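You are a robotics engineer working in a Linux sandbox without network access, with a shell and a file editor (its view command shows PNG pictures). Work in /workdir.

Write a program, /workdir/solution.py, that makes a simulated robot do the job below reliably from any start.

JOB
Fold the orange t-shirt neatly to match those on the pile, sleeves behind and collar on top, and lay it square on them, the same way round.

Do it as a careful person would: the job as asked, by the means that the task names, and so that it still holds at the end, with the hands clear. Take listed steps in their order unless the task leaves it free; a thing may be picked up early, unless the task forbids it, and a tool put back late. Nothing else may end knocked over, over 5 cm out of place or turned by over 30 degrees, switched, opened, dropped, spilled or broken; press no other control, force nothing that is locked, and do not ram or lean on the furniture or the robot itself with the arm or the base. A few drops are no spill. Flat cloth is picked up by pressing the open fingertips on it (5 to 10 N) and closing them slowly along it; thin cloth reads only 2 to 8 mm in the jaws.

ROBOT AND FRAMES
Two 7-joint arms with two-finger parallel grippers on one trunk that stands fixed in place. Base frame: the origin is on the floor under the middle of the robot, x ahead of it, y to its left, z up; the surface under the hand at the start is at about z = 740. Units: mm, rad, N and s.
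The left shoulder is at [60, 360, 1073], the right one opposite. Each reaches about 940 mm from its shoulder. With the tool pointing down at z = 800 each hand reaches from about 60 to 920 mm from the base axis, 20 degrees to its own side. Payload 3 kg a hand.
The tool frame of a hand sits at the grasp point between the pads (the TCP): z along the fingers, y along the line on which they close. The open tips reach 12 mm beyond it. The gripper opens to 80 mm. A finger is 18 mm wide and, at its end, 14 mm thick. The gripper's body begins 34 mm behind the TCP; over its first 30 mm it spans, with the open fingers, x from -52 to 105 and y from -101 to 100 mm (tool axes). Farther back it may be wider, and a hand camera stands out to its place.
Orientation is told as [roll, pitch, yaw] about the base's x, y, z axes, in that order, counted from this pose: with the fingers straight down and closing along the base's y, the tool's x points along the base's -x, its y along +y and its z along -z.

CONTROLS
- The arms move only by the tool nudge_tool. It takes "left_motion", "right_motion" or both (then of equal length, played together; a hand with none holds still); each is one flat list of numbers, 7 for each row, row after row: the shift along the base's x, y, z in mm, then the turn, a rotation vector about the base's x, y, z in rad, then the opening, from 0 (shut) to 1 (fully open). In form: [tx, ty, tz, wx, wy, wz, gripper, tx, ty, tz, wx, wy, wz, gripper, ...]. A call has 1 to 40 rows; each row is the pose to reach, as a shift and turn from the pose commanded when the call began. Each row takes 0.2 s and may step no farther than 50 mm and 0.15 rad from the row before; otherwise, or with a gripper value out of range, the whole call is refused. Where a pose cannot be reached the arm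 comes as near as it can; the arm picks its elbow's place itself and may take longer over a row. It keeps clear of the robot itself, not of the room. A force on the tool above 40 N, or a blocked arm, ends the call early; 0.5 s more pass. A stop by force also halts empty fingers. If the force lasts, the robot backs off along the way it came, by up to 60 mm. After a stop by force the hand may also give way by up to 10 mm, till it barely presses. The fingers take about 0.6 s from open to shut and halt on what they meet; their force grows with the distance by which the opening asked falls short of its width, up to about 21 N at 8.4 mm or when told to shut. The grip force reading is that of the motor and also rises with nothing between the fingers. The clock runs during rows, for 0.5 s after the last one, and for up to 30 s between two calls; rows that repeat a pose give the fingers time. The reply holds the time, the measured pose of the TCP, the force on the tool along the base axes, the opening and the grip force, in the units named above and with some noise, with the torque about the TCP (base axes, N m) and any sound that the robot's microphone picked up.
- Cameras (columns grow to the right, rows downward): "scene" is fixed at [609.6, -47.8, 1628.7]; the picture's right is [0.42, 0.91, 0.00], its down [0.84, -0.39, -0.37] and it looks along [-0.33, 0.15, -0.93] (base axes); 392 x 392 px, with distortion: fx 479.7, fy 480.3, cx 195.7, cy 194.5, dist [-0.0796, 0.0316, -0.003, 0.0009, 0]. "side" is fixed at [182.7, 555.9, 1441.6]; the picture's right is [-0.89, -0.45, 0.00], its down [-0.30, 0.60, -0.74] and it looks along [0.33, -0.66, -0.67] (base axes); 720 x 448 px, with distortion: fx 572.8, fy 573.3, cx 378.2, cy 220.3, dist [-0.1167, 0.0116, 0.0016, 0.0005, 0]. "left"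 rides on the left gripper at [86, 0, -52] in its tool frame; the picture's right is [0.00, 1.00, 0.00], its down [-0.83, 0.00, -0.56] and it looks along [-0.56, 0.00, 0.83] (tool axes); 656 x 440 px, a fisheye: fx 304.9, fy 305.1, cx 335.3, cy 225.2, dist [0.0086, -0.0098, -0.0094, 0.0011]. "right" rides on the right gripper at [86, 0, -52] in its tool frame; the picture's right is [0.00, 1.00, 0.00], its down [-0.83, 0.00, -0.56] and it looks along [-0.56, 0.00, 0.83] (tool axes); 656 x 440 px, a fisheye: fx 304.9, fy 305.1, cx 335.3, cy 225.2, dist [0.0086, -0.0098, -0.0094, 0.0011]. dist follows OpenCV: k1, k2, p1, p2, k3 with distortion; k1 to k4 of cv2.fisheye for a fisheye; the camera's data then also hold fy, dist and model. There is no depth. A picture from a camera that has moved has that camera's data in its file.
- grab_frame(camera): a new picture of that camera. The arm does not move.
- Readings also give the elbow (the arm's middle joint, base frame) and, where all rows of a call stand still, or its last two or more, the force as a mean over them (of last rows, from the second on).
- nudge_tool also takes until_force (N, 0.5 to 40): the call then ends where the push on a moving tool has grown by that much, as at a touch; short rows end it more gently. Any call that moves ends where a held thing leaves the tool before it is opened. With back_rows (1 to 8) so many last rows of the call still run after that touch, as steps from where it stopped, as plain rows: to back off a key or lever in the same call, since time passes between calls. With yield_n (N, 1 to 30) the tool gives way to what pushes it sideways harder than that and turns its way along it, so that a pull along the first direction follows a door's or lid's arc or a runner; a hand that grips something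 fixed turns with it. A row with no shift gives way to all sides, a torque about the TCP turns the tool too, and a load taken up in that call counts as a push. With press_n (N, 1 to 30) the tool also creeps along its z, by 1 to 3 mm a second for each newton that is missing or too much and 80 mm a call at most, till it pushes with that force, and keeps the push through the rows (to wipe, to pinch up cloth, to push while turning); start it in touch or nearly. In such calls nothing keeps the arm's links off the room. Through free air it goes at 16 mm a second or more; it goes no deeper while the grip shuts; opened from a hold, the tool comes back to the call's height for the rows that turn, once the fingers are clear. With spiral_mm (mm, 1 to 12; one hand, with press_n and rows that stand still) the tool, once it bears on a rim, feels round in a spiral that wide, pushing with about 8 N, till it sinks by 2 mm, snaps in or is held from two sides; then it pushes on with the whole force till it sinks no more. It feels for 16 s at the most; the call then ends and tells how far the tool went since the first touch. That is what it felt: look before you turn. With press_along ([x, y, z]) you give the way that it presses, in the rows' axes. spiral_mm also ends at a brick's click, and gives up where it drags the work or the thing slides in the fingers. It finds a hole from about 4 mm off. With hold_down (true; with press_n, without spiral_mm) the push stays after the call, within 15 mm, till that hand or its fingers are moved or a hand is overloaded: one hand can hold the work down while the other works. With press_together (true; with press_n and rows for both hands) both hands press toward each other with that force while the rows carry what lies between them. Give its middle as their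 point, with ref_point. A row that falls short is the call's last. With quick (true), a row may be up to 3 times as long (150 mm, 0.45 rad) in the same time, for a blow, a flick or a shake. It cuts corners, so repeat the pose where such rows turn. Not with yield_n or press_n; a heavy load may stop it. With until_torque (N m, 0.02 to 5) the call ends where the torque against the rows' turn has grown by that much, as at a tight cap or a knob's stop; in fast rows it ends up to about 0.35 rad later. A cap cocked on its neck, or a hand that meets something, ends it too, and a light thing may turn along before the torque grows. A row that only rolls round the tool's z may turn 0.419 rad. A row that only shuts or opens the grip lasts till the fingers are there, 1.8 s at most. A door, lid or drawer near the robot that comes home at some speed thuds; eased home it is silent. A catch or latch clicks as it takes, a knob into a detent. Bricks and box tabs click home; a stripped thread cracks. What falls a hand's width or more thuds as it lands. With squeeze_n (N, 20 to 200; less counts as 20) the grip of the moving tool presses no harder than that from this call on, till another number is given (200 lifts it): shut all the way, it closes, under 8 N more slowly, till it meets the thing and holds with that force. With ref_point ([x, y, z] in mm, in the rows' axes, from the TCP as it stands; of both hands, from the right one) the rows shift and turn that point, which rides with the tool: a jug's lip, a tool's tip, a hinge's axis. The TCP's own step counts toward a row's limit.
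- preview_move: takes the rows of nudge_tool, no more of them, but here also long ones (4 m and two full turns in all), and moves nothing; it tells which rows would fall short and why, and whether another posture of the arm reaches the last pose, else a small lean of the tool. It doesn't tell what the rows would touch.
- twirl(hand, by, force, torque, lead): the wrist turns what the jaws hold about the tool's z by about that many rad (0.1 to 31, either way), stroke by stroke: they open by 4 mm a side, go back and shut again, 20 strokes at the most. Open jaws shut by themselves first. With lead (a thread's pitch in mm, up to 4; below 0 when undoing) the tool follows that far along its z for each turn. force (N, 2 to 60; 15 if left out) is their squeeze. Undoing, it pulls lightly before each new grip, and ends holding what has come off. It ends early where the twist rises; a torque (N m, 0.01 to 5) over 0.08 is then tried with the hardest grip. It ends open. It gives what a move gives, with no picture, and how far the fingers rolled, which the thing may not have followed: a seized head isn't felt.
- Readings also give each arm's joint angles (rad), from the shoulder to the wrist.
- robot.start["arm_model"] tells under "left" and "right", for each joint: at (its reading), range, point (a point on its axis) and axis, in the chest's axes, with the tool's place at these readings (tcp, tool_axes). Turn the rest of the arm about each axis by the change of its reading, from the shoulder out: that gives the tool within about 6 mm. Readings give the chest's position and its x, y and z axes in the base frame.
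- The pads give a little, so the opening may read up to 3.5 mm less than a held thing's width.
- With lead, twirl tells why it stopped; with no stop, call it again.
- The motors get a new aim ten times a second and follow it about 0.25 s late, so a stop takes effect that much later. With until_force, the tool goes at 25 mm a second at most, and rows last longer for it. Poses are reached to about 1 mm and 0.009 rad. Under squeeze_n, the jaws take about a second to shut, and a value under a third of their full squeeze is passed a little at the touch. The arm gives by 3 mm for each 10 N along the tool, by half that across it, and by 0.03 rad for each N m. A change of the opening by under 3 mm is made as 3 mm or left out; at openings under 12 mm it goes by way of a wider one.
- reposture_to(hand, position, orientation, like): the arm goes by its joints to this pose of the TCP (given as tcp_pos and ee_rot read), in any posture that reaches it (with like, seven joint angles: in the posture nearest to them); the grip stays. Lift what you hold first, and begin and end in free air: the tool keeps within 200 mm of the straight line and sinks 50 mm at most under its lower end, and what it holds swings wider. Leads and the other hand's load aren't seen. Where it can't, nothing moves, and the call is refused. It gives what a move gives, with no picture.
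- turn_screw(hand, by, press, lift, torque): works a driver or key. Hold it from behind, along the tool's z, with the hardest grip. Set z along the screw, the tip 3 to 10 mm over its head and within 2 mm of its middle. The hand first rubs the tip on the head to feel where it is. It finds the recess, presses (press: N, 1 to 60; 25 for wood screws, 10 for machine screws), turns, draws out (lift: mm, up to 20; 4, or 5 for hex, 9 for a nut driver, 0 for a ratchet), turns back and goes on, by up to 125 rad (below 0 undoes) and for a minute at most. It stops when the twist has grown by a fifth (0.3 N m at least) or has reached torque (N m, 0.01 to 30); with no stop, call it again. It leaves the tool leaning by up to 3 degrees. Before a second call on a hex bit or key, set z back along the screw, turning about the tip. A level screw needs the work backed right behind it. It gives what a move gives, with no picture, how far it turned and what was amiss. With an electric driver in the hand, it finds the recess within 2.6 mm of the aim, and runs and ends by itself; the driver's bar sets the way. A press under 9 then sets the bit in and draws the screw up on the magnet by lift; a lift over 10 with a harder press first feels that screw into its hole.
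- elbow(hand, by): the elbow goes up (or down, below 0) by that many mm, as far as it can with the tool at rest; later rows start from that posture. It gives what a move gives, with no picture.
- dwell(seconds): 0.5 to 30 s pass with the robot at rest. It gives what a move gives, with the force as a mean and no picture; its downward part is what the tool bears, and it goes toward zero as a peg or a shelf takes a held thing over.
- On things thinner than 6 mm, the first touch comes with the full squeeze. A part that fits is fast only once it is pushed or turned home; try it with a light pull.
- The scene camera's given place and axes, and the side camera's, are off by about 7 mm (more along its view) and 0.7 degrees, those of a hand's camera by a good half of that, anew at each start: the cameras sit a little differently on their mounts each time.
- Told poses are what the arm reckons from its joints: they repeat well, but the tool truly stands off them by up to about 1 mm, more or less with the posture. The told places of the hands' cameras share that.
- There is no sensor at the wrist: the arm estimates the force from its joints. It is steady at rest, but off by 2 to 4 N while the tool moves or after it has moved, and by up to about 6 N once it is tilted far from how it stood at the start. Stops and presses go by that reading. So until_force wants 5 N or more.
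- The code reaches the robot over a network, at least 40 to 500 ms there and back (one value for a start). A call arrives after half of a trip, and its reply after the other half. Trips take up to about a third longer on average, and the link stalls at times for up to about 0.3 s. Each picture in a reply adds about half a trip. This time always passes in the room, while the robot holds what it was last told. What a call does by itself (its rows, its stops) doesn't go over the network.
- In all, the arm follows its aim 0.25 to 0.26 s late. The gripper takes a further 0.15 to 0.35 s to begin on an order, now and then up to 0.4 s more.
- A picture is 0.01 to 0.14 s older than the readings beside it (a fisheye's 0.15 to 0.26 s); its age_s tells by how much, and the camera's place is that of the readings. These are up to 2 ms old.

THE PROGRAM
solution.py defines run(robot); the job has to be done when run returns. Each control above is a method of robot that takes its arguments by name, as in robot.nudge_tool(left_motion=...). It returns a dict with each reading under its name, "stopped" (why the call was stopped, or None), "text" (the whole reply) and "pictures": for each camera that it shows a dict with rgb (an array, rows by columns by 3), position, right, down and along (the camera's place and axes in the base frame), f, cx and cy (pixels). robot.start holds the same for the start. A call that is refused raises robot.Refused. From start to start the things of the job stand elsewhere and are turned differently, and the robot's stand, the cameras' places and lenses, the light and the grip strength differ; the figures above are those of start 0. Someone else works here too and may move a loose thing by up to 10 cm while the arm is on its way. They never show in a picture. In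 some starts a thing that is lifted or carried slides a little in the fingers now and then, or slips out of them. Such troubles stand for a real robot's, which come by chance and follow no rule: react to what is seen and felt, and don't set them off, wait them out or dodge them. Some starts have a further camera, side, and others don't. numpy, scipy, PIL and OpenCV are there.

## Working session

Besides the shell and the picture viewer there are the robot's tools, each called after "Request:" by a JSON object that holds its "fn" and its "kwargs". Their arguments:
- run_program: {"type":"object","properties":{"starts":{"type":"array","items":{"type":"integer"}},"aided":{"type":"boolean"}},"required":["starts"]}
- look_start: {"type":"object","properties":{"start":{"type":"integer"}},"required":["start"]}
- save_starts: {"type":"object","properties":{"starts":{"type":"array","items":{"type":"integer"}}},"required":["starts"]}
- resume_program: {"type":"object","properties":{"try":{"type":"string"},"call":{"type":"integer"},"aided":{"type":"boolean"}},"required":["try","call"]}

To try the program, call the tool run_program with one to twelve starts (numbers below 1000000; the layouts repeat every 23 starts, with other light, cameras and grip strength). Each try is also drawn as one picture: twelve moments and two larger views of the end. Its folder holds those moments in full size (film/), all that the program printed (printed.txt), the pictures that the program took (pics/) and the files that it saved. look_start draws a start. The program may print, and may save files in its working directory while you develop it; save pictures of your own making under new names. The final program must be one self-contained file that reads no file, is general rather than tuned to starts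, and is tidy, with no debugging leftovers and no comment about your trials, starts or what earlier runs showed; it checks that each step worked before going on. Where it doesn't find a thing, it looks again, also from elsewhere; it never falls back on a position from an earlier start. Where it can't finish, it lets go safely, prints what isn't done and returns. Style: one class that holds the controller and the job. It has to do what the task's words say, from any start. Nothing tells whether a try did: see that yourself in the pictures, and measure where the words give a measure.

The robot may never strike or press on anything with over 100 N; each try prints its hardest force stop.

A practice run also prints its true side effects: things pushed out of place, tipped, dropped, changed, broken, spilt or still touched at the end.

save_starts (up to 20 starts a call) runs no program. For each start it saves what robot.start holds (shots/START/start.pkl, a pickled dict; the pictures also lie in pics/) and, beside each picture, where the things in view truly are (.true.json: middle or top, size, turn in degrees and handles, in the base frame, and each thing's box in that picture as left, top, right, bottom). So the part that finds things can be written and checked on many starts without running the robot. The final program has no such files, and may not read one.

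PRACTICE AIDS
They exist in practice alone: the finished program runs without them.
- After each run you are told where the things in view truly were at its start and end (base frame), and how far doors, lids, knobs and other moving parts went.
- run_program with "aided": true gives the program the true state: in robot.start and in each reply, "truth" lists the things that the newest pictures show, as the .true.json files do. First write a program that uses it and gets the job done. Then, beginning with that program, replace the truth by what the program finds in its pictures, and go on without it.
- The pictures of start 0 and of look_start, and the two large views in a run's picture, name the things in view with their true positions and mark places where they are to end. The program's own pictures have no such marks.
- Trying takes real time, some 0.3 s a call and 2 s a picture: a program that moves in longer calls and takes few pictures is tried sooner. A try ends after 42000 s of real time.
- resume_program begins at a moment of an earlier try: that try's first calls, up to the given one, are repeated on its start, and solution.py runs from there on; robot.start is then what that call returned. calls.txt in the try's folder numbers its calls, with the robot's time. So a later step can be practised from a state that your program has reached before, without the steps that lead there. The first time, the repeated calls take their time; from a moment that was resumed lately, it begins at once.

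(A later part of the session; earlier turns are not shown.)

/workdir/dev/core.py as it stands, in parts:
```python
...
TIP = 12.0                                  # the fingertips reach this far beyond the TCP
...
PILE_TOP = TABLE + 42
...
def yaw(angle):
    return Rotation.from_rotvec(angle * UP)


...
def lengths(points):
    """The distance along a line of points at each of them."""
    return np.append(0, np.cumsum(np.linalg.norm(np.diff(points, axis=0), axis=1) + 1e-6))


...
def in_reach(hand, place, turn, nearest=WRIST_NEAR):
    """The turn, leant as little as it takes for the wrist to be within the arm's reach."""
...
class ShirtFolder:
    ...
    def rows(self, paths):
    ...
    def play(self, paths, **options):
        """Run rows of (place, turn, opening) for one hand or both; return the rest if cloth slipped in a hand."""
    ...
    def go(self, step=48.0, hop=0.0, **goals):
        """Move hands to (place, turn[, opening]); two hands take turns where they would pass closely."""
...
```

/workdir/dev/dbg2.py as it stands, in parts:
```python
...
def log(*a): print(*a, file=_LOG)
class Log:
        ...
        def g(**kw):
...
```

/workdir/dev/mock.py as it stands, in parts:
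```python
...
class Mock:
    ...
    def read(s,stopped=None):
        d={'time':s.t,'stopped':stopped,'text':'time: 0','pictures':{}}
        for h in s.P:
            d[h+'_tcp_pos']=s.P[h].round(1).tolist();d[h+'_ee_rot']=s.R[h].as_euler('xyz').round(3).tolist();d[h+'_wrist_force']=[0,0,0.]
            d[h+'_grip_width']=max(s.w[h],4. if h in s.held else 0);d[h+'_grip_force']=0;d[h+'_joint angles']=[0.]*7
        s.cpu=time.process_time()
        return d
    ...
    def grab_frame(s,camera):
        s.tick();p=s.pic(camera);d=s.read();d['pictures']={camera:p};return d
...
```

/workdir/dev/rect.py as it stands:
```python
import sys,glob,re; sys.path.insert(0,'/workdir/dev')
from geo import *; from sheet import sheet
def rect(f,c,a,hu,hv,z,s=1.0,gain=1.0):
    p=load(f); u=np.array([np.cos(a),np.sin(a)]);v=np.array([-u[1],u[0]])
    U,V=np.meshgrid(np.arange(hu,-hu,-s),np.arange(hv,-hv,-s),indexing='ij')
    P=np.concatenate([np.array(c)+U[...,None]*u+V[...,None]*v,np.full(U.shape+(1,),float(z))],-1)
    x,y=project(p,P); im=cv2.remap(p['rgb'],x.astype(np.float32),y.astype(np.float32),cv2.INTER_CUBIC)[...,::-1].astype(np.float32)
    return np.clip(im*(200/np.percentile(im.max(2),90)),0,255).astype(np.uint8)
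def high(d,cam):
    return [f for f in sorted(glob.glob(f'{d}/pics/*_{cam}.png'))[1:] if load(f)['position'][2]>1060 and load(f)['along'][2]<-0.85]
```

View /tmp/a.png

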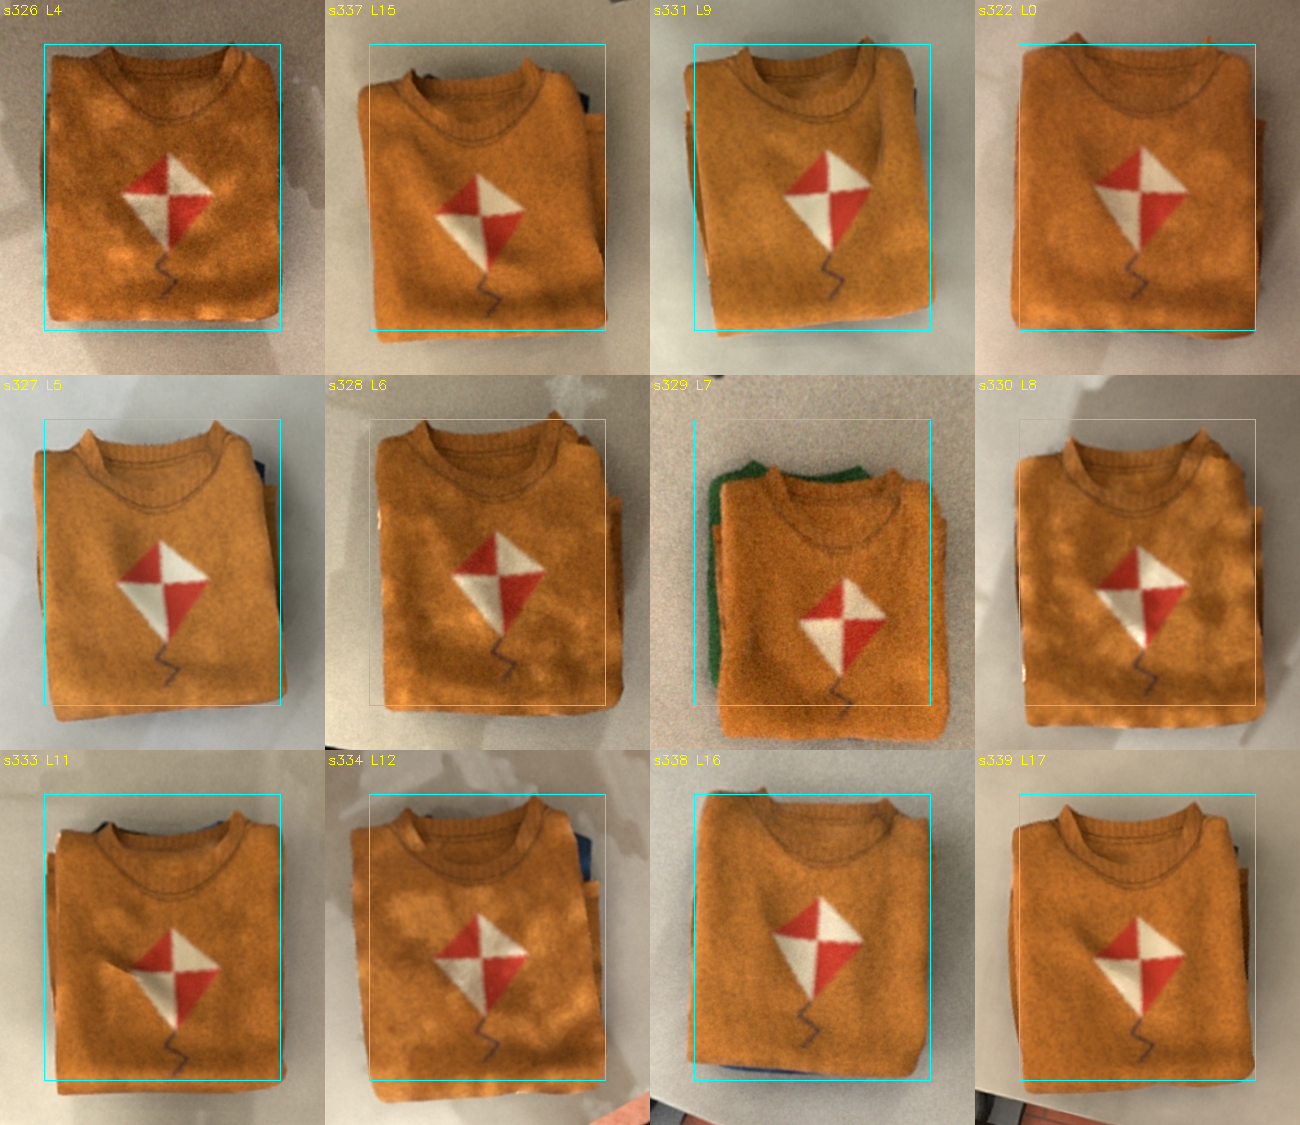

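```bash
cd /workdir; tail -n 95 runs/014_start329/log.txt | cut -c1-230; ls runs/014_start329/pics | tail -30
```

```text
   laid
#47 t=109.1 real=2500 rows=1  | l [358.4, 160.0, 771.0] r[11, -3, -94] Fz0.4 w25.6 g0 j[0.0, 0.4, 0.3, 2.6, -1.9, 0.1, 0.5] | r [351.0, 14.0, 770.1] r[-12, -4, 87] Fz1.5 w26.0 g0 j[1.0, 0.4, -0.1, 2.5, -0.8, 0.1, 0.2]
#48 t=111.8 real=2567 rows=6  | l [312.8, 163.1, 824.6] r[6, 1, -94] Fz0.1 w25.6 g0 j[0.0, -0.0, 0.6, 3.0, -0.5, 0.1, -0.6] | r [305.8, 15.7, 824.8] r[-12, -4, 87] Fz0.6 w26.0 g0 j[1.0, 0.2, -0.1, 2.6, -0.7, 0.2, 0.1]
#50 t=117.1 real=2581 rows=19  | l [440.0, 134.0, 1028.5] r[0, 14, 0] Fz-1.6 w80.0 g0 j[-0.0, -0.2, 0.5, 2.3, 0.2, 1.2, 0.4] | r [535.3, -375.9, 1042.5] r[0, 19, 0] Fz-0.4 w80.0 g0 j[0.3, 0.0, -0.4, 2.1, -0.0, 1.4, -0.0]
#51 grab_frame {'camera': 'left'}
   survey {'origin': [545.7, 76.6], 'angle': 174.9, 'length': 226.3, 'width': 182.6, 'taper': 2.4, 'ragged': 0.5, 'collar': 8.2, 'jut': 1.9, 'stage': 3}
#52 t=120.7 real=2594 rows=9  | l [479.9, 496.7, 1000.7] r[0, 0, 0] Fz-0.3 w80.0 g0 j[-0.4, -0.2, 0.0, 2.5, 0.0, 0.9, -0.3]
#53 grab_frame {'camera': 'right'}
pile {'origin': [423.5, -423.0], 'angle': 26.0, 'length': 214.5, 'width': 174.7, 'taper': 15.2, 'ragged': 1.3, 'collar': 0.8, 'jut': 1.8}
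   edge (array([  0., -87.]), 3.52, 'to 4') offset 682 mounts {'left': (np.float64(0.05), [1.0, 2.0, 7.0]), 'right': (np.float64(0.04), [1.0, -3.0, -6.0])}
#54 t=125.6 real=2610 rows=16  | r [539.3, 158.8, 806.9] r[8, 0, 106] Fz-0.4 w50.0 g0 j[0.7, 0.9, 0.1, 1.4, -0.0, 1.0, -1.0]
#55 grab_frame {'camera': 'right'}
   drift right [2.5 7.1]
#56 t=127.8 real=2630 rows=2  | r [543.4, 160.2, 771.3] r[8, 0, 106] Fz0.9 w50.0 g0 j[0.7, 1.0, 0.1, 1.3, -0.0, 1.0, -1.0]
#57 t=133.0 real=2836 rows=26 stopped in row 19 (right hand): the held thing left the tool; the commanded pose is now the measured one | r [529.4, 156.3, 759.8] r[8, 0, 107] Fz2.5 w14.5 g1 j[0.7, 1.0, 0.1, 1.4, -0.1, 0.9, -1.0]
   TEXT ['stopped in row 19 (right hand): the held thing left the tool; the commanded pose is now the measured one']
#58 t=140.2 real=3197 rows=5  | r [529.4, 156.2, 758.5] r[8, 0, 107] Fz7.9 w7.3 g11 j[0.7, 1.0, 0.1, 1.4, -0.1, 0.9, -1.0]
#59 t=142.2 real=3288 rows=5  | r [528.0, 155.5, 762.1] r[8, 0, 107] Fz0.2 w7.1 g10 j[0.7, 0.9, 0.1, 1.4, -0.1, 0.9, -1.0]
   pinched right
   way 242 [[518.1, 148.1, -0.0], [560.6, 91.1, -0.4], [672.6, 72.3, -0.6], [724.5, -6.4, -0.9], [762.8, -95.6, -1.3], [778.4, -186.6, -1.6], [677.4, -231.1, -2.2], [586.6, -279.0, -2.6], [521.1, -397.0, -2.6], [476.7, -477.1, -2.
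#60 t=143.6 real=3349 rows=2  | r [517.1, 147.2, 797.3] r[0, 0, 107] Fz-1.2 w6.9 g11 j[0.7, 0.8, 0.1, 1.6, -0.1, 0.7, -1.0]
#61 t=150.2 real=3602 rows=28  | r [618.7, -230.9, 847.1] r[0, 0, -40] Fz-0.6 w6.3 g10 j[0.7, 0.5, -0.5, 2.1, 0.4, 0.6, 0.7]
#62 grab_frame {'camera': 'right'}
   drift right [ 8.1 -1.9]
#63 t=154.6 real=3735 rows=13  | r [477.7, -477.1, 808.7] r[0, 0, -42] Fz1.0 w6.3 g9 j[0.4, 0.3, -0.6, 2.6, 0.5, 0.3, 0.1]
   laid
#64 t=156.8 real=3785 rows=4  | r [464.6, -491.1, 808.6] r[0, 0, -42] Fz-0.3 w44.5 g0 j[0.4, 0.3, -0.6, 2.6, 0.5, 0.3, 0.1]
#65 t=158.5 real=3813 rows=3  | r [457.8, -498.1, 878.5] r[0, 0, -42] Fz-0.8 w44.3 g0 j[0.5, 0.0, -0.8, 2.7, 0.0, 0.5, 0.4]
#66 t=161.0 real=3818 rows=7  | r [532.8, -380.1, 1042.5] r[0, 19, 0] Fz-0.7 w80.0 g0 j[0.7, 0.0, -0.7, 2.1, -0.0, 1.4, -0.0]
#67 grab_frame {'camera': 'right'}
done {'origin': [428.4, -419.1], 'angle': 25.5, 'length': 211.1, 'width': 179.3, 'taper': -5.6, 'ragged': 1.7, 'collar': -1.3, 'jut': 2.8}
   RESULT off 2 origin [1. 1.] turn -0.6 size 211 x 179 taper -6 collar -1 jut 3
#68 grab_frame {'camera': 'right'}
   drift right [-23.8 -26. ]
   edge (array([0., 0.]), 3.14, 'to 15') offset 35 mounts {'left': (np.float64(0.05), [1.0, 2.0, 7.0]), 'right': (np.float64(0.04), [1.0, -3.0, -6.0])}
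#69 t=165.8 real=3829 rows=11  | r [443.0, -411.8, 849.1] r[8, 0, -65] Fz1.0 w50.0 g0 j[0.6, 0.0, -0.7, 2.8, 0.4, 0.2, 0.6]
#70 grab_frame {'camera': 'right'}
   drift right [ 1.8 -0.1]
#71 t=168.0 real=3839 rows=2  | r [445.1, -411.1, 813.4] r[8, 0, -64] Fz0.2 w50.0 g0 j[0.5, 0.2, -0.5, 2.7, 1.0, 0.2, 0.2]
#72 t=174.7 real=3990 rows=26  | r [467.8, -400.1, 797.4] r[8, 0, -64] Fz6.8 w6.9 g11 j[0.5, 0.3, -0.4, 2.6, 1.1, 0.2, 0.2]
#73 t=176.6 real=4052 rows=5  | r [467.9, -399.2, 803.4] r[8, 0, -64] Fz0.5 w6.3 g10 j[0.5, 0.3, -0.5, 2.7, 1.0, 0.2, 0.2]
   pinched right
   way 60 [[472.8, -397.7, 0.0], [469.0, -399.6, 0.0], [464.4, -401.8, 0.0], [460.5, -403.6, 0.0], [456.0, -405.8, 0.0], [452.1, -407.7, 0.0], [447.6, -409.9, 0.0], [443.7, -411.7, 0.0], [439.2, -413.9, 0.0], [434.7, -416.1, 0.0]]
#74 t=178.6 real=4125 rows=2  | r [473.3, -397.7, 814.7] r[0, 0, -65] Fz-0.1 w4.8 g20 j[0.8, 0.3, -0.7, 2.6, 0.6, 0.3, 0.6]
#75 t=180.0 real=4163 rows=2  | r [434.6, -415.8, 806.1] r[0, 0, -65] Fz1.4 w5.0 g22 j[0.7, 0.2, -0.7, 2.7, 0.6, 0.3, 0.5]
   laid
#76 t=182.2 real=4213 rows=4  | r [417.6, -424.1, 806.6] r[0, 0, -65] Fz-0.2 w44.1 g0 j[0.7, 0.2, -0.7, 2.8, 0.6, 0.2, 0.5]
#77 t=183.9 real=4237 rows=3  | r [408.3, -428.2, 875.8] r[0, 0, -65] Fz-0.1 w44.1 g0 j[0.7, -0.3, -1.0, 2.8, -0.5, 0.5, 1.3]
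#78 t=186.9 real=4242 rows=10  | r [499.8, -391.5, 1040.3] r[0, 19, 0] Fz-0.4 w80.0 g0 j[1.3, -0.3, -1.3, 2.2, -0.3, 1.4, 0.2]
#79 grab_frame {'camera': 'right'}
done {'origin': [408.8, -430.0], 'angle': 26.8, 'length': 210.7, 'width': 179.0, 'taper': 0.9, 'ragged': 4.3, 'collar': -1.1, 'jut': 7.3}
   RESULT off 16 origin [12. 13.] turn 0.7 size 211 x 179 taper 1 collar -1 jut 7
#80 grab_frame {'camera': 'right'}
   drift right [ 16.  -38.6]
   edge (array([105., -90.]), -1.57, 'to 16') offset 57 mounts {'left': (np.float64(0.05), [1.0, 2.0, 7.0]), 'right': (np.float64(0.03), [1.0, -3.0, -6.0])}
#81 t=191.9 real=4254 rows=REPOSTURE  | r [499.7, -392.3, 1042.4] r[0, 19, 0] Fz-0.1 w80.0 g0 j[-0.0, -0.1, -0.0, 2.2, -0.0, 1.4, -0.0]
#82 t=194.3 real=4258 rows=6  | r [537.0, -449.4, 848.8] r[8, 0, 27] Fz0.5 w50.0 g0 j[-0.1, 0.3, -0.1, 2.4, 0.2, 0.6, -0.9]
#83 grab_frame {'camera': 'right'}
   drift right [0.8 2.2]
#84 t=196.6 real=4268 rows=2  | r [536.5, -448.0, 813.1] r[8, 0, 27] Fz0.6 w50.0 g0 j[-0.1, 0.3, -0.0, 2.4, 0.3, 0.5, -0.9]
#85 t=203.2 real=4423 rows=26  | r [526.6, -427.4, 800.2] r[8, 0, 27] Fz7.3 w8.0 g10 j[-0.1, 0.3, -0.0, 2.4, 0.3, 0.5, -0.9]
#86 t=205.2 real=4479 rows=5  | r [524.6, -425.0, 804.9] r[8, 0, 27] Fz0.2 w7.8 g10 j[-0.1, 0.3, -0.0, 2.4, 0.3, 0.5, -0.9]
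   pinched right
   way 60 [[523.6, -421.7, 0.0], [526.2, -427.0, 0.0], [529.2, -433.2, 0.0], [531.8, -438.6, 0.0], [534.8, -444.8, 0.0], [537.4, -450.1, 0.0], [540.4, -456.3, 0.0], [543.0, -461.7, 0.0], [546.0, -467.9, 0.0], [549.0, -474.1, 0.0]]
#87 t=206.6 real=4535 rows=2  | r [521.2, -418.9, 816.9] r[0, 0, 27] Fz-0.7 w7.6 g9 j[0.0, 0.3, -0.1, 2.5, 0.1, 0.4, -0.7]
#88 t=208.4 real=4595 rows=4  | r [549.4, -474.0, 808.8] r[0, 0, 27] Fz1.5 w7.6 g10 j[-0.1, 0.4, -0.1, 2.4, 0.1, 0.4, -0.8]
   laid
#89 t=210.7 real=4648 rows=4  | r [557.6, -491.3, 808.7] r[0, 0, 27] Fz0.5 w43.7 g0 j[-0.1, 0.4, -0.1, 2.3, 0.1, 0.4, -0.8]
#90 t=212.3 real=4677 rows=3  | r [562.0, -499.9, 878.3] r[0, 0, 27] Fz-0.6 w43.7 g0 j[-0.1, 0.2, -0.2, 2.3, 0.1, 0.6, -0.8]
#91 t=214.5 real=4682 rows=6  | r [545.6, -437.6, 1043.3] r[0, 19, 0] Fz-1.0 w79.6 g0 j[0.0, 0.1, -0.2, 2.0, -0.0, 1.4, -0.1]
#92 grab_frame {'camera': 'right'}
done {'origin': [426.9, -473.0], 'angle': 30.3, 'length': 220.7, 'width': 187.0, 'taper': 9.2, 'ragged': 1.8, 'collar': -9.8, 'jut': 3.4}
   RESULT off 25 origin [16.  8.] turn 4.2 size 221 x 187 taper 9 collar -10 jut 3
#93 grab_frame {'camera': 'right'}
   drift right [-10.4  40.4]
   edge (array([77., 94.]), 1.57, 'to 9') offset 33 mounts {'left': (np.float64(0.05), [1.0, 2.0, 7.0]), 'right': (np.float64(0.03), [1.0, -3.0, -6.0])}
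#94 t=218.5 real=4694 rows=6  | r [455.4, -366.5, 848.8] r[-8, 0, 30] Fz-0.3 w49.6 g0 j[0.1, 0.0, -0.1, 2.8, -0.4, 0.3, -0.2]
#95 grab_frame {'camera': 'right'}
   drift right [ 1.5 -1. ]
#96 t=220.7 real=4706 rows=2  | r [455.5, -368.4, 813.2] r[-8, 0, 30] Fz0.9 w49.6 g0 j[0.1, 0.2, -0.1, 2.7, -0.5, 0.2, -0.1]
#97 t=227.1 real=4862 rows=26  | r [468.7, -388.5, 801.9] r[-8, 0, 30] Fz7.8 w7.6 g15 j[0.0, 0.2, -0.1, 2.7, -0.5, 0.2, -0.1]
#98 t=229.1 real=4921 rows=5  | r [468.3, -389.7, 807.7] r[-8, 0, 30] Fz-0.5 w7.3 g14 j[0.0, 0.2, -0.1, 2.7, -0.5, 0.2, -0.1]
   pinched right
   way 60 [[473.5, -391.1, 0.0], [470.9, -388.0, -0.0], [467.8, -384.4, -0.0], [465.1, -381.3, -0.0], [462.0, -377.7, -0.0], [459.4, -374.6, -0.1], [456.3, -371.0, -0.1], [453.6, -367.9, -0.1], [450.6, -364.3, -0.1], [447.5, -360.
#99 t=230.6 real=4974 rows=2  | r [473.4, -392.9, 813.7] r[0, 0, 30] Fz-0.1 w7.3 g14 j[-0.2, 0.2, 0.1, 2.7, -0.1, 0.3, -0.5]
#100 t=232.0 real=5023 rows=2  | r [446.7, -362.9, 806.3] r[0, 0, 25] Fz0.3 w7.3 g14 j[-0.2, 0.2, 0.1, 2.8, -0.1, 0.2, -0.4]
   laid
#101 t=234.2 real=5084 rows=4  | r [439.2, -345.2, 805.7] r[0, 0, 25] Fz0.5 w44.5 g0 j[-0.1, 0.2, 0.2, 2.8, -0.1, 0.2, -0.3]
#102 t=235.9 real=5128 rows=3  | r [434.8, -335.8, 875.0] r[0, 0, 25] Fz-0.1 w44.3 g0 j[-0.1, -0.1, 0.2, 2.8, 0.1, 0.4, -0.4]
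#103 t=238.3 real=5135 rows=7  | r [506.6, -393.6, 1039.7] r[0, 19, 0] Fz-1.0 w80.0 g0 j[-0.2, -0.1, 0.2, 2.2, -0.0, 1.4, -0.1]
#104 grab_frame {'camera': 'right'}
done {'origin': [404.5, -452.7], 'angle': 25.8, 'length': 221.8, 'width': 185.8, 'taper': 2.2, 'ragged': 1.9, 'collar': -4.4, 'jut': 3.5}
   RESULT off 6 origin [-3. -5.] turn -0.2 size 222 x 186 taper 2 collar -4 jut 3
#105 grab_frame {'camera': 'right'}
   drift right None
067_left.json
067_left.png
069_right.json
069_right.png
072_right.json
072_right.png
082_right.json
082_right.png
088_right.json
088_right.png
089_right.json
089_right.png
091_right.json
091_right.png
102_right.json
102_right.png
103_right.json
103_right.png
107_right.json
107_right.png
118_right.json
118_right.png
119_right.json
119_right.png
121_right.json
121_right.png
131_right.json
131_right.png
132_right.json
132_right.png
```

View /workdir/runs/014_start329/film.png

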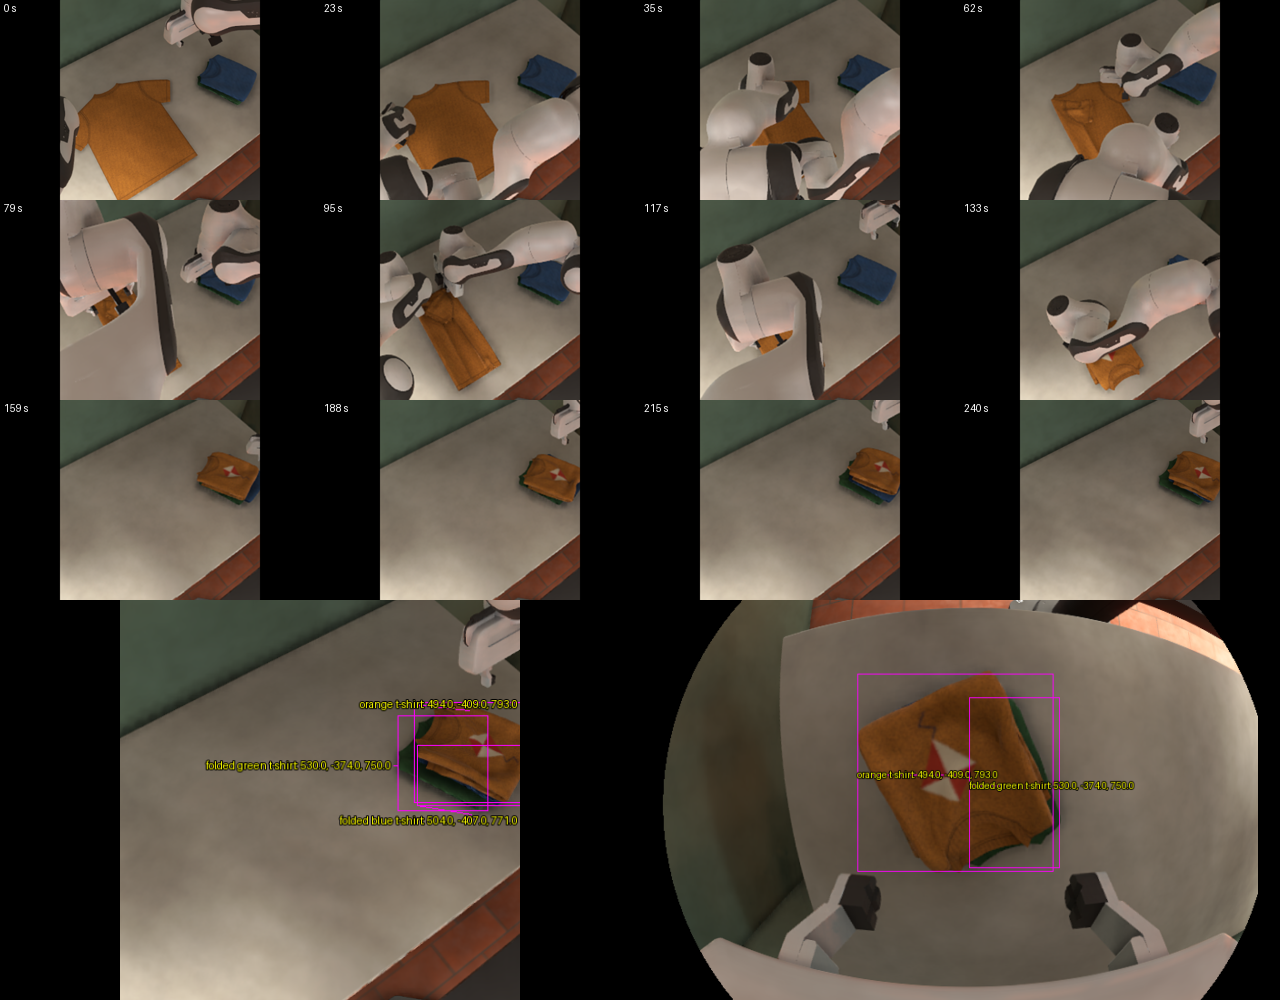

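```bash
cd /workdir/runs/014_start329; ls pics/*.png | tr '\n' ' '; python3 - <<'E'
import cv2,numpy as np
n=['069','072','082','088','091','102','107','118','131']
ims=[]
for k in n:
    im=cv2.imread(f'pics/{k}_right.png');im=im[0:400,90:590];cv2.putText(im,k,(5,25),0,.8,(0,255,255),2);ims.append(im)
cv2.imwrite('/tmp/a.png',np.vstack([np.hstack(ims[k:k+3]) for k in (0,3,6)]))
E
```

```text
pics/000_left.png pics/000_right.png pics/000_scene.png pics/000_side.png pics/003_left.png pics/004_right.png pics/008_right.png pics/010_left.png pics/024_left.png pics/028_left.png pics/029_right.png pics/043_left.png pics/047_left.png pics/048_right.png pics/058_left.png pics/059_right.png pics/067_left.png pics/069_right.png pics/072_right.png pics/082_right.png pics/088_right.png pics/089_right.png pics/091_right.png pics/102_right.png pics/103_right.png pics/107_right.png pics/118_right.png pics/119_right.png pics/121_right.png pics/131_right.png pics/132_right.png 
```

View /tmp/a.png

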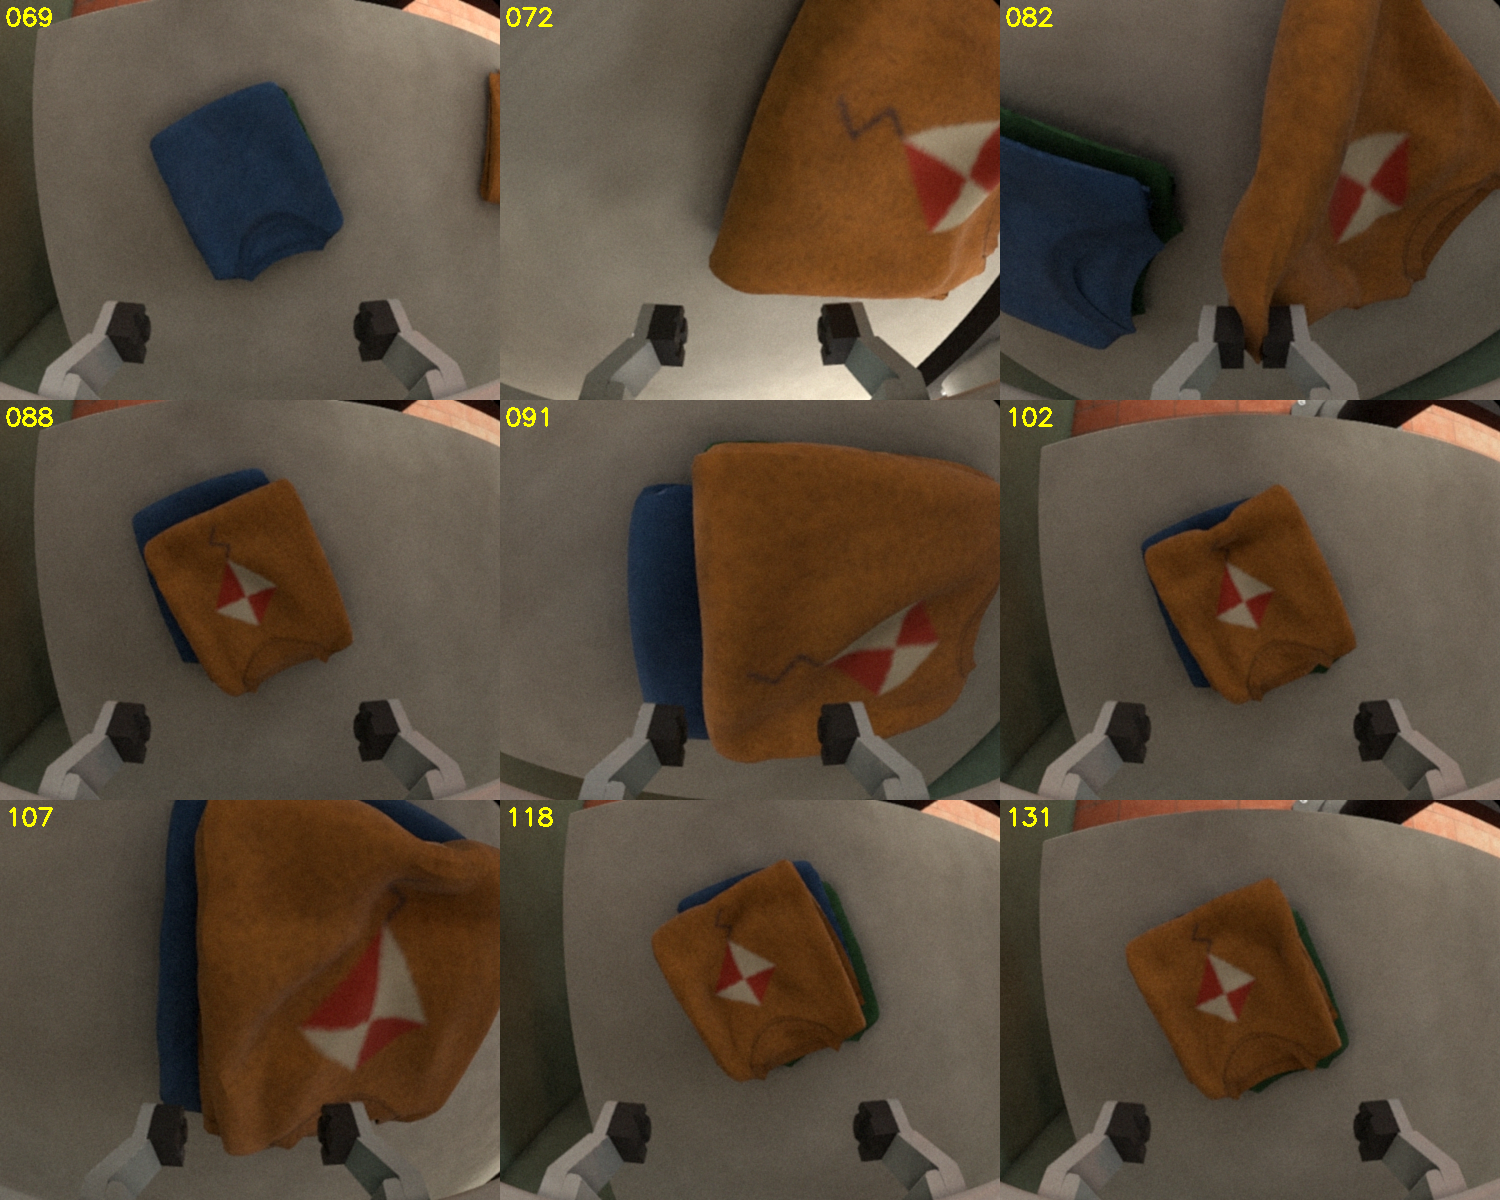

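```bash
cd /workdir; for d in runs/013_start* runs/014_start*; do echo -n "$d: "; python3 - "$d" <<'E'
import sys,re
L=open(sys.argv[1]+'/log.txt').read().split('\n')
i=[k for k,l in enumerate(L) if 'edge' in l][0]
out=[]
for l in L[i:]:
    m=re.search(r'rows=(\d+).*\| r \[[^\]]*, ([\d.]+)\].* w([\d.]+) g(\d+)',l)
    if m and float(m[3])<20: out.append(('S' if 'stopped' in l else '')+'z%s w%s/%s'%(m[2][:3],m[3],m[4]))
    if 'RESULT' in l: out.append(l.split('RESULT')[1][:48]);break
s=[l for l in L if "'stage': 3" in l][0]
print(' '.join(out),'| was',re.search(r"'length': ([\d.]+)",s)[1])
E
done; ls runs/014_start329; cat dev/gate.py; cat dev/final2.py
```

```text
runs/013_start231: z758 w7.0/23 z763 w6.8/22 z798 w6.5/22 z810 w6.0/20 z848 w6.0/20 z805 w6.0/20  off 15 origin [-4. -1.] turn -3.6 size 224 x 18 | was 230.1
runs/013_start232: z759 w7.8/15 z762 w7.5/14 z802 w7.5/14 z851 w6.8/12 z808 w6.8/13  off 5 origin [-1. -3.] turn -0.6 size 227 x 182 | was 230.0
runs/013_start233: z758 w7.1/18 z763 w7.1/17 z797 w7.0/17 z831 w6.4/15 z852 w6.3/15 z809 w6.2/15  off 24 origin [ 5. -1.] turn -5.5 size 234 x 18 | was 235.1
runs/013_start234: Sz759 w15.8/3 z758 w7.5/20 z763 w7.5/21 z798 w7.5/20 z804 w6.5/17 z849 w6.5/16 z805 w6.5/16  off 24 origin [ 8. -4.] turn -5.0 size 222 x 18 | was 227.5
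runs/013_start239: Sz761 w9.4/9 z760 w8.4/17 z765 w8.0/16 z799 w8.0/16 z800 w7.3/13 z849 w7.0/12 z806 w7.0/12  off 24 origin [-8. -8.] turn 8.3 size 217 x 183 | was 224.3
runs/013_start240: z759 w7.5/14 z763 w7.3/13 z798 w7.2/13 z848 w6.8/11 z804 w6.9/12  off 8 origin [-7. -5.] turn 0.5 size 226 x 185  | was 231.9
runs/013_start243: z758 w7.6/17 z763 w7.4/15 z798 w7.4/16 z824 w6.7/15 z848 w6.7/14 z804 w6.7/14  off 13 origin [-4. -6.] turn -1.7 size 219 x 18 | was 229.4
runs/013_start244: z759 w8.1/22 z762 w8.1/22 z801 w8.1/22 z851 w7.5/19 z808 w7.5/20  off 8 origin [-3. -7.] turn -0.3 size 229 x 186 | was 227.0
runs/013_start245: z758 w7.7/20 z761 w7.5/19 z803 w7.5/19 z851 w6.6/16 z808 w6.6/16  off 21 origin [-2. -1.] turn -4.8 size 231 x 18 | was 238.5
runs/013_start248: z758 w8.1/10 z762 w7.6/8 z801 w7.4/9 z802 w6.9/8 z851 w6.7/7 z807 w6.7/7  off 24 origin [ 3. -1.] turn -5.8 size 232 x 18 | was 234.5
runs/013_start250: Sz760 w13.2/4 z759 w7.7/18 z763 w7.2/15 z798 w7.0/15 z848 w6.7/14 z805 w7.0/14  off 21 origin [ 6. -6.] turn -3.9 size 216 x 18 | was 220.5
runs/013_start252: z758 w6.2/26 z761 w6.2/25 z802 w6.1/24 z851 w4.8/44 z808 w4.7/44  off 16 origin [ 2. -3.] turn -3.0 size 227 x 18 | was 234.9
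runs/014_start322: z758 w7.8/16 z762 w7.5/16 z797 w7.5/15 z852 w6.7/14 z808 w6.7/15  off 7 origin [4. 2.] turn -2.2 size 229 x 189 t | was 229.4
runs/014_start326: z759 w7.3/16 z764 w7.3/15 z797 w7.3/16 z842 w6.6/14 z849 w6.6/14 z805 w6.6/13  off 2 origin [-1.  1.] turn -0.3 size 223 x 191 | was 224.0
runs/014_start327: z759 w8.0/21 z763 w7.8/21 z797 w7.7/20 z852 w7.2/18 z807 w7.2/18  off 13 origin [-8. -2.] turn 2.8 size 225 x 189 | was 227.9
runs/014_start328: z758 w8.8/31 z760 w8.8/31 z802 w8.6/29 z852 w7.4/26 z808 w7.4/25  off 6 origin [-3. -6.] turn 1.7 size 231 x 185  | was 230.6
runs/014_start329: Sz759 w14.5/1 z758 w7.3/11 z762 w7.1/10 z797 w6.9/11 z847 w6.3/10 z808 w6.3/9  off 2 origin [1. 1.] turn -0.6 size 211 x 179 t | was 226.3
runs/014_start330: z759 w6.9/36 z765 w6.9/35 z799 w6.9/35 z849 w5.9/34 z805 w5.9/34  off 15 origin [-11.  -4.] turn 2.2 size 230 x 1 | was 236.7
runs/014_start331: Sz761 w10.0/5 z759 w6.5/30 z763 w6.2/30 z797 w6.0/29 z801 w5.8/28 z852 w5.8/27 z809 w5.8/28  off 30 origin [-3. -1.] turn 7.8 size 223 x 177 | was 227.4
runs/014_start333: z761 w8.0/19 z766 w7.5/18 z799 w7.5/17 z849 w7.0/16 z806 w7.2/16  off 14 origin [-13.  -2.] turn 0.5 size 219 x 1 | was 225.3
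runs/014_start334: z759 w7.6/26 z762 w7.6/26 z801 w7.3/25 z846 w6.7/23 z851 w6.7/24 z808 w6.7/24  off 20 origin [-12.  -4.] turn 4.2 size 233 x 1 | was 236.6
runs/014_start337: z758 w7.9/14 z762 w7.9/13 z797 w7.6/12 z846 w7.3/11 z852 w7.3/12 z808 w7.3/11  off 10 origin [-7. -4.] turn 1.7 size 223 x 192 | was 227.1
runs/014_start338: z759 w6.8/20 z763 w6.8/20 z797 w6.8/19 z853 w6.1/16 z809 w6.1/17  off 9 origin [4. 4.] turn -3.4 size 222 x 190 t | was 229.6
runs/014_start339: z759 w7.3/24 z764 w7.0/23 z798 w7.0/23 z848 w6.8/22 z805 w6.8/23  off 10 origin [-7.  1.] turn 1.6 size 228 x 191 | was 230.7
calls.txt
film
film.png
log.txt
pics
printed.txt
solution.py
import sys; sys.path.insert(0,'/workdir/dev')
from rect import *
run=sys.argv[1];ims=[];lab=[]
for s in sys.argv[2:]:
    d=f'runs/{run}_start{s}';L=open(d+'/log.txt').read().split('\n')
    k=[i for i,l in enumerate(L) if '   way' in l][0];e=[i for i,l in enumerate(L) if '   edge' in l][0]
    print(s,re.findall(r'row (\d+) ',' '.join(l for l in L[e:k] if 'TEXT' not in l)),re.findall(r'w[\d.]+ g\d+',' '.join(L[e:k]))[2:])
    F=[f for f in sorted(glob.glob(d+'/pics/*_right.png'))[3:] if 860<load(f)['position'][2]<930 and load(f)['position'][1]<-150 and int(f[-13:-10])>65]
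    im=cv2.imread(F[0]).astype(np.float32);ims.append(np.clip(im*200/np.percentile(im.max(2),90),0,255).astype(np.uint8)[::1,::1]);lab.append(s+' '+F[0][-13:-10])
sheet([cv2.resize(i,None,fx=.66,fy=.66,interpolation=cv2.INTER_AREA) for i in ims],'/tmp/a.png',4,None,lab)
"""End pictures of unaided runs, rectified round the pile's place at the start."""
import sys; sys.path.insert(0,'/workdir/dev')
from rect import *; from col import truth
run=sys.argv[1];ims=[];lab=[]
for s in map(int,sys.argv[2:]):
    d=f'runs/{run}_start{s}';b=truth(s%23)['folded blue t-shirt'];a=np.radians(b['yaw']+90);c=np.array(b['centre'][:2])
    F=high(d,'right')
    im=rect(F[-1],c,a,150,130,795,0.8)
    px=lambda p:(int((130-p[1])/0.8),int((150-p[0])/0.8))
    cv2.rectangle(im,px([114.5,94.5]),px([-114.5,-94.5]),(255,255,0),1)
    ims.append(im);lab.append(f's{s} L{s%23}')
sheet(ims,'/tmp/a.png',4,None,lab)
```

```bash
cd /workdir; python3 dev/gate.py 014 329 331 322 327 328 330 333 338; cp /tmp/a.png /tmp/b.png;  python3 dev/gate.py 013 234 239 250 232; python3 - <<'E'
import cv2,numpy as np
cv2.imwrite('/tmp/a.png',np.vstack([cv2.imread('/tmp/b.png'),cv2.imread('/tmp/a.png')]))
E
cat dev/rect.py; cat runs/014_start329/calls.txt | sed -n 50,70p | cut -c1-150
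```

```text
329 ['19'] ['w14.5 g1', 'w7.3 g11', 'w7.1 g10']
331 ['19'] ['w10.0 g5', 'w6.5 g30', 'w6.2 g30']
322 [] ['w7.8 g16', 'w7.5 g16']
234 ['17'] ['w15.8 g3', 'w7.5 g20', 'w7.5 g21']
239 ['19'] ['w9.4 g9', 'w8.4 g17', 'w8.0 g16']
250 ['17'] ['w13.2 g4', 'w7.7 g18', 'w7.2 g15']
232 [] ['w7.8 g15', 'w7.5 g14']
import sys,glob,re; sys.path.insert(0,'/workdir/dev')
from geo import *; from sheet import sheet
def rect(f,c,a,hu,hv,z,s=1.0,gain=1.0):
    p=load(f); u=np.array([np.cos(a),np.sin(a)]);v=np.array([-u[1],u[0]])
    U,V=np.meshgrid(np.arange(hu,-hu,-s),np.arange(hv,-hv,-s),indexing='ij')
    P=np.concatenate([np.array(c)+U[...,None]*u+V[...,None]*v,np.full(U.shape+(1,),float(z))],-1)
    x,y=project(p,P); im=cv2.remap(p['rgb'],x.astype(np.float32),y.astype(np.float32),cv2.INTER_CUBIC)[...,::-1].astype(np.float32)
    return np.clip(im*(200/np.percentile(im.max(2),90)),0,255).astype(np.uint8)
def high(d,cam):
    return [f for f in sorted(glob.glob(f'{d}/pics/*_{cam}.png'))[1:] if load(f)['position'][2]>1060 and load(f)['along'][2]<-0.85]
50 117.1 s nudge_tool
51 117.6 s grab_frame
52 120.7 s nudge_tool
53 121.1 s grab_frame
54 125.6 s nudge_tool
55 126.1 s grab_frame
56 127.8 s nudge_tool
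57 133.0 s nudge_tool
58 140.2 s nudge_tool
59 142.2 s nudge_tool
60 143.6 s nudge_tool
61 150.2 s nudge_tool
62 150.7 s grab_frame
63 154.6 s nudge_tool
64 156.8 s nudge_tool
65 158.5 s nudge_tool
66 161.0 s nudge_tool
67 161.5 s grab_frame
68 162.2 s grab_frame
69 165.8 s nudge_tool
70 166.3 s grab_frameTraceback (most recent call last):
  File "/workdir/dev/gate.py", line 9, in <module>
    im=cv2.imread(F[0]).astype(np.float32);ims.append(np.clip(im*200/np.percentile(im.max(2),90),0,255).astype(np.uint8)[::1,::1]);lab.append(s+' '+F[0][-13:-10])
                  ~^^^
IndexError: list index out of range
Traceback (most recent call last):
  File "<stdin>", line 2, in <module>
ValueError: all the input array dimensions except for the concatenation axis must match exactly, but along dimension 1, the array at index 0 has size 1500 and the array at index 1 has size 1732
```

View /tmp/a.png

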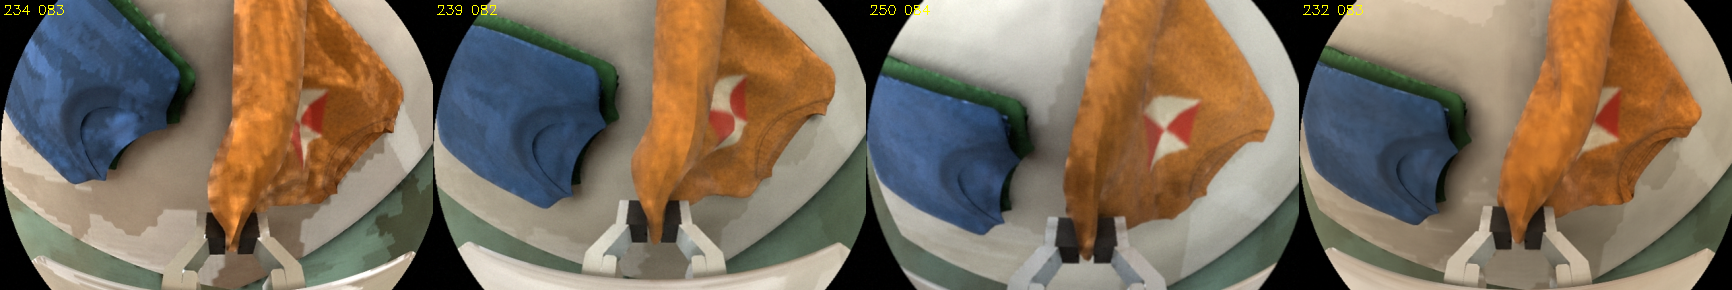

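```bash
cd /workdir; grep -n -A16 "edge" runs/014_start331/log.txt | head -22 | cut -c1-420; grep "^pile" runs/014_start331/log.txt; grep "   way" runs/014_start329/log.txt | head -1; ls runs/014_start331/pics/*_right.png | tr '\n' ' '; ls dev
```

```text
69:   edge (array([  0., -84.]), 3.52, 'to 4') offset 632 mounts {'left': (np.float64(0.02), [2.0, 1.0, -8.0]), 'right': (np.float64(0.02), [-2.0, -1.0, 1.0])}
70-#58 t=118.9 real=2634 rows=19  | r [503.5, 113.2, 805.5] r[8, 0, 129] Fz0.5 w50.0 g0 j[0.4, 0.8, 0.5, 1.7, -0.5, 0.9, -1.2]
71-#59 grab_frame {'camera': 'right'}
72-   drift right [ 0.5 10.9]
73-#60 t=120.4 real=2656 rows=2  | r [508.8, 117.8, 770.4] r[8, 0, 129] Fz0.9 w50.0 g0 j[0.4, 0.9, 0.5, 1.6, -0.5, 0.9, -1.2]
74-#61 t=125.0 real=2837 rows=26 stopped in row 19 (right hand): the held thing left the tool; the commanded pose is now the measured one | r [498.0, 109.5, 761.4] r[8, 0, 129] Fz2.9 w10.0 g5 j[0.4, 0.9, 0.5, 1.7, -0.5, 0.9, -1.1]
75-   TEXT ['stopped in row 19 (right hand): the held thing left the tool; the commanded pose is now the measured one']
76-#62 t=127.4 real=2971 rows=5  | r [498.3, 110.0, 759.7] r[8, 0, 129] Fz8.1 w6.5 g30 j[0.4, 0.9, 0.5, 1.7, -0.5, 0.8, -1.1]
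77-#63 t=129.1 real=3062 rows=5  | r [496.8, 109.1, 763.7] r[8, 0, 129] Fz-1.8 w6.2 g30 j[0.4, 0.9, 0.5, 1.7, -0.5, 0.9, -1.1]
78-   pinched right
79-   way 344 [[490.7, 98.3, 0.0], [596.1, 172.8, -0.1], [721.4, 199.6, -0.5], [797.0, 84.0, -1.2], [854.5, -40.0, -1.7], [863.5, -176.9, -2.1], [869.4, -339.0, -2.3], [749.5, -371.5, -3.1], [600.7, -400.5, -3.5], [474.3, -484.7, -3.5]]
80-#64 t=130.2 real=3117 rows=2  | r [489.5, 96.3, 797.2] r[0, 0, 129] Fz-1.8 w6.0 g29 j[0.3, 0.7, 0.5, 1.9, -0.5, 0.7, -1.1]
81-#65 t=139.4 real=3527 rows=40  | r [867.2, -213.8, 801.9] r[1, -9, 5] Fz-1.2 w5.8 g28 j[0.1, 1.2, 0.1, 0.8, -0.1, 0.9, 0.1]
82-#66 t=143.7 real=3674 rows=18  | r [716.2, -350.4, 852.6] r[0, 0, -61] Fz-2.0 w5.8 g27 j[0.1, 0.6, -0.1, 1.8, 0.1, 0.7, 1.0]
83-#67 grab_frame {'camera': 'right'}
84-   drift right [ 3.1 -4.3]
85-#68 t=147.4 real=3766 rows=13  | r [473.6, -483.9, 809.1] r[0, 0, -69] Fz0.0 w5.8 g28 j[-0.1, 0.2, -0.2, 2.6, 0.2, 0.3, 0.8]
--
95:   edge (array([145., -89.]), -1.57, 'to 10') offset 30 mounts {'left': (np.float64(0.02), [2.0, 1.0, -8.0]), 'right': (np.float64(0.02), [-2.0, -1.0, 1.0])}
96-#74 t=155.9 real=3839 rows=5  | r [599.9, -471.2, 849.7] r[8, 1, 7] Fz0.1 w49.8 g0 j[-0.1, 0.4, -0.1, 2.2, 0.3, 0.7, -0.6]
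97-#75 grab_frame {'camera': 'right'}
98-   drift right [-17.5  -0.7]
pile {'origin': [452.0, -414.9], 'angle': -1.1, 'length': 215.2, 'width': 174.7, 'taper': 15.4, 'ragged': 1.3, 'collar': -3.1, 'jut': 1.7}
pile {'origin': [452.0, -414.6], 'angle': -1.3, 'length': 215.2, 'width': 174.6, 'taper': 16.0, 'ragged': 1.3, 'collar': -2.6, 'jut': 1.5}
   way 242 [[518.1, 148.1, -0.0], [560.6, 91.1, -0.4], [672.6, 72.3, -0.6], [724.5, -6.4, -0.9], [762.8, -95.6, -1.3], [778.4, -186.6, -1.6], [677.4, -231.1, -2.2], [586.6, -279.0, -2.6], [521.1, -397.0, -2.6], [476.7, -477.1, -2.6]]
runs/014_start331/pics/000_right.png runs/014_start331/pics/004_right.png runs/014_start331/pics/008_right.png runs/014_start331/pics/027_right.png runs/014_start331/pics/051_right.png runs/014_start331/pics/062_right.png runs/014_start331/pics/072_right.png runs/014_start331/pics/074_right.png runs/014_start331/pics/085_right.png runs/014_start331/pics/091_right.png runs/014_start331/pics/092_right.png runs/014_start331/pics/095_right.png runs/014_start331/pics/105_right.png runs/014_start331/pics/106_right.png base.py
cal.py
col.py
contact.py
core.py
core_r1.py
core_r2.py
core_r3.py
core_r4.py
core_r5.py
core_r6.py
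core_r7.py
dbg.py
dbg2.py
e1.py
e2.py
e3.py
e4.py
e5.py
e6.py
e7.py
endcal.py
final.py
final2.py
fitturn.py
gate.py
geo.py
lp2.py
lp3.py
lp4.py
lp5.py
mock.py
padtest.py
rect.py
s1.png
s2.png
shear.py
sheet.py
stage.py
summ.sh
t1.png
t1.py
t2.png
t2.py
towcal.py
```

```bash
cd /workdir; cat > dev/e8.py <<'E'

CASES = [dict(at=[618.7,-230.9], pile=([423.5,-423.0],26.0), way=[[586.6,-279,-42.0],[476.7,-477.1,-42.0]], eye=([340,-70,850],-0.9)),
         dict(at=[716.2,-350.4], pile=([452.0,-414.6],-1.3), way=[[660,-375,-67.0],[600.7,-400.5,-69.0],[474.3,-484.7,-69.0]], eye=([450,-70,850],-1.0))]
def run(robot):
    J = ShirtFolder(robot)
    p, r, _ = J.aim['right']; J.aim['right'] = (p, r, 0.0)
    c = min(CASES, key=lambda c: np.linalg.norm(p[:2] - c['at']))
    J.go(left=(np.array(c['eye'][0], float), Rotation.from_euler('xyz', [0, -0.35, c['eye'][1]]), 80))
    W = np.array([[*p[:2], np.degrees(r.as_euler('xyz')[2])]] + c['way']); L = lengths(W[:, :2])
    n = int(np.ceil(L[-1] / 23)); rows = []
    for s in np.linspace(0, L[-1], n + 1)[1:]:
        x, y, a = (np.interp(s, L, k) for k in W.T)
        z = min(PILE_TOP + 58, PILE_TOP + 14 + np.sqrt(90 * (L[-1] - s))) + TIP
        rows.append((np.array([x, y, z]), in_reach('right', np.array([x, y, z]), yaw(np.radians(a)), 190), 0.0))
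    robot.grab_frame(camera='left')
    for k in range(0, n, 2):
        J.play({'right': rows[k:k + 2]}); robot.grab_frame(camera='left'); robot.grab_frame(camera='right')
        print(J.reading['right_tcp_pos'], J.reading['right_wrist_force'])
E
cat dev/core.py dev/e8.py > solution.py
```

```text
(no output)
```

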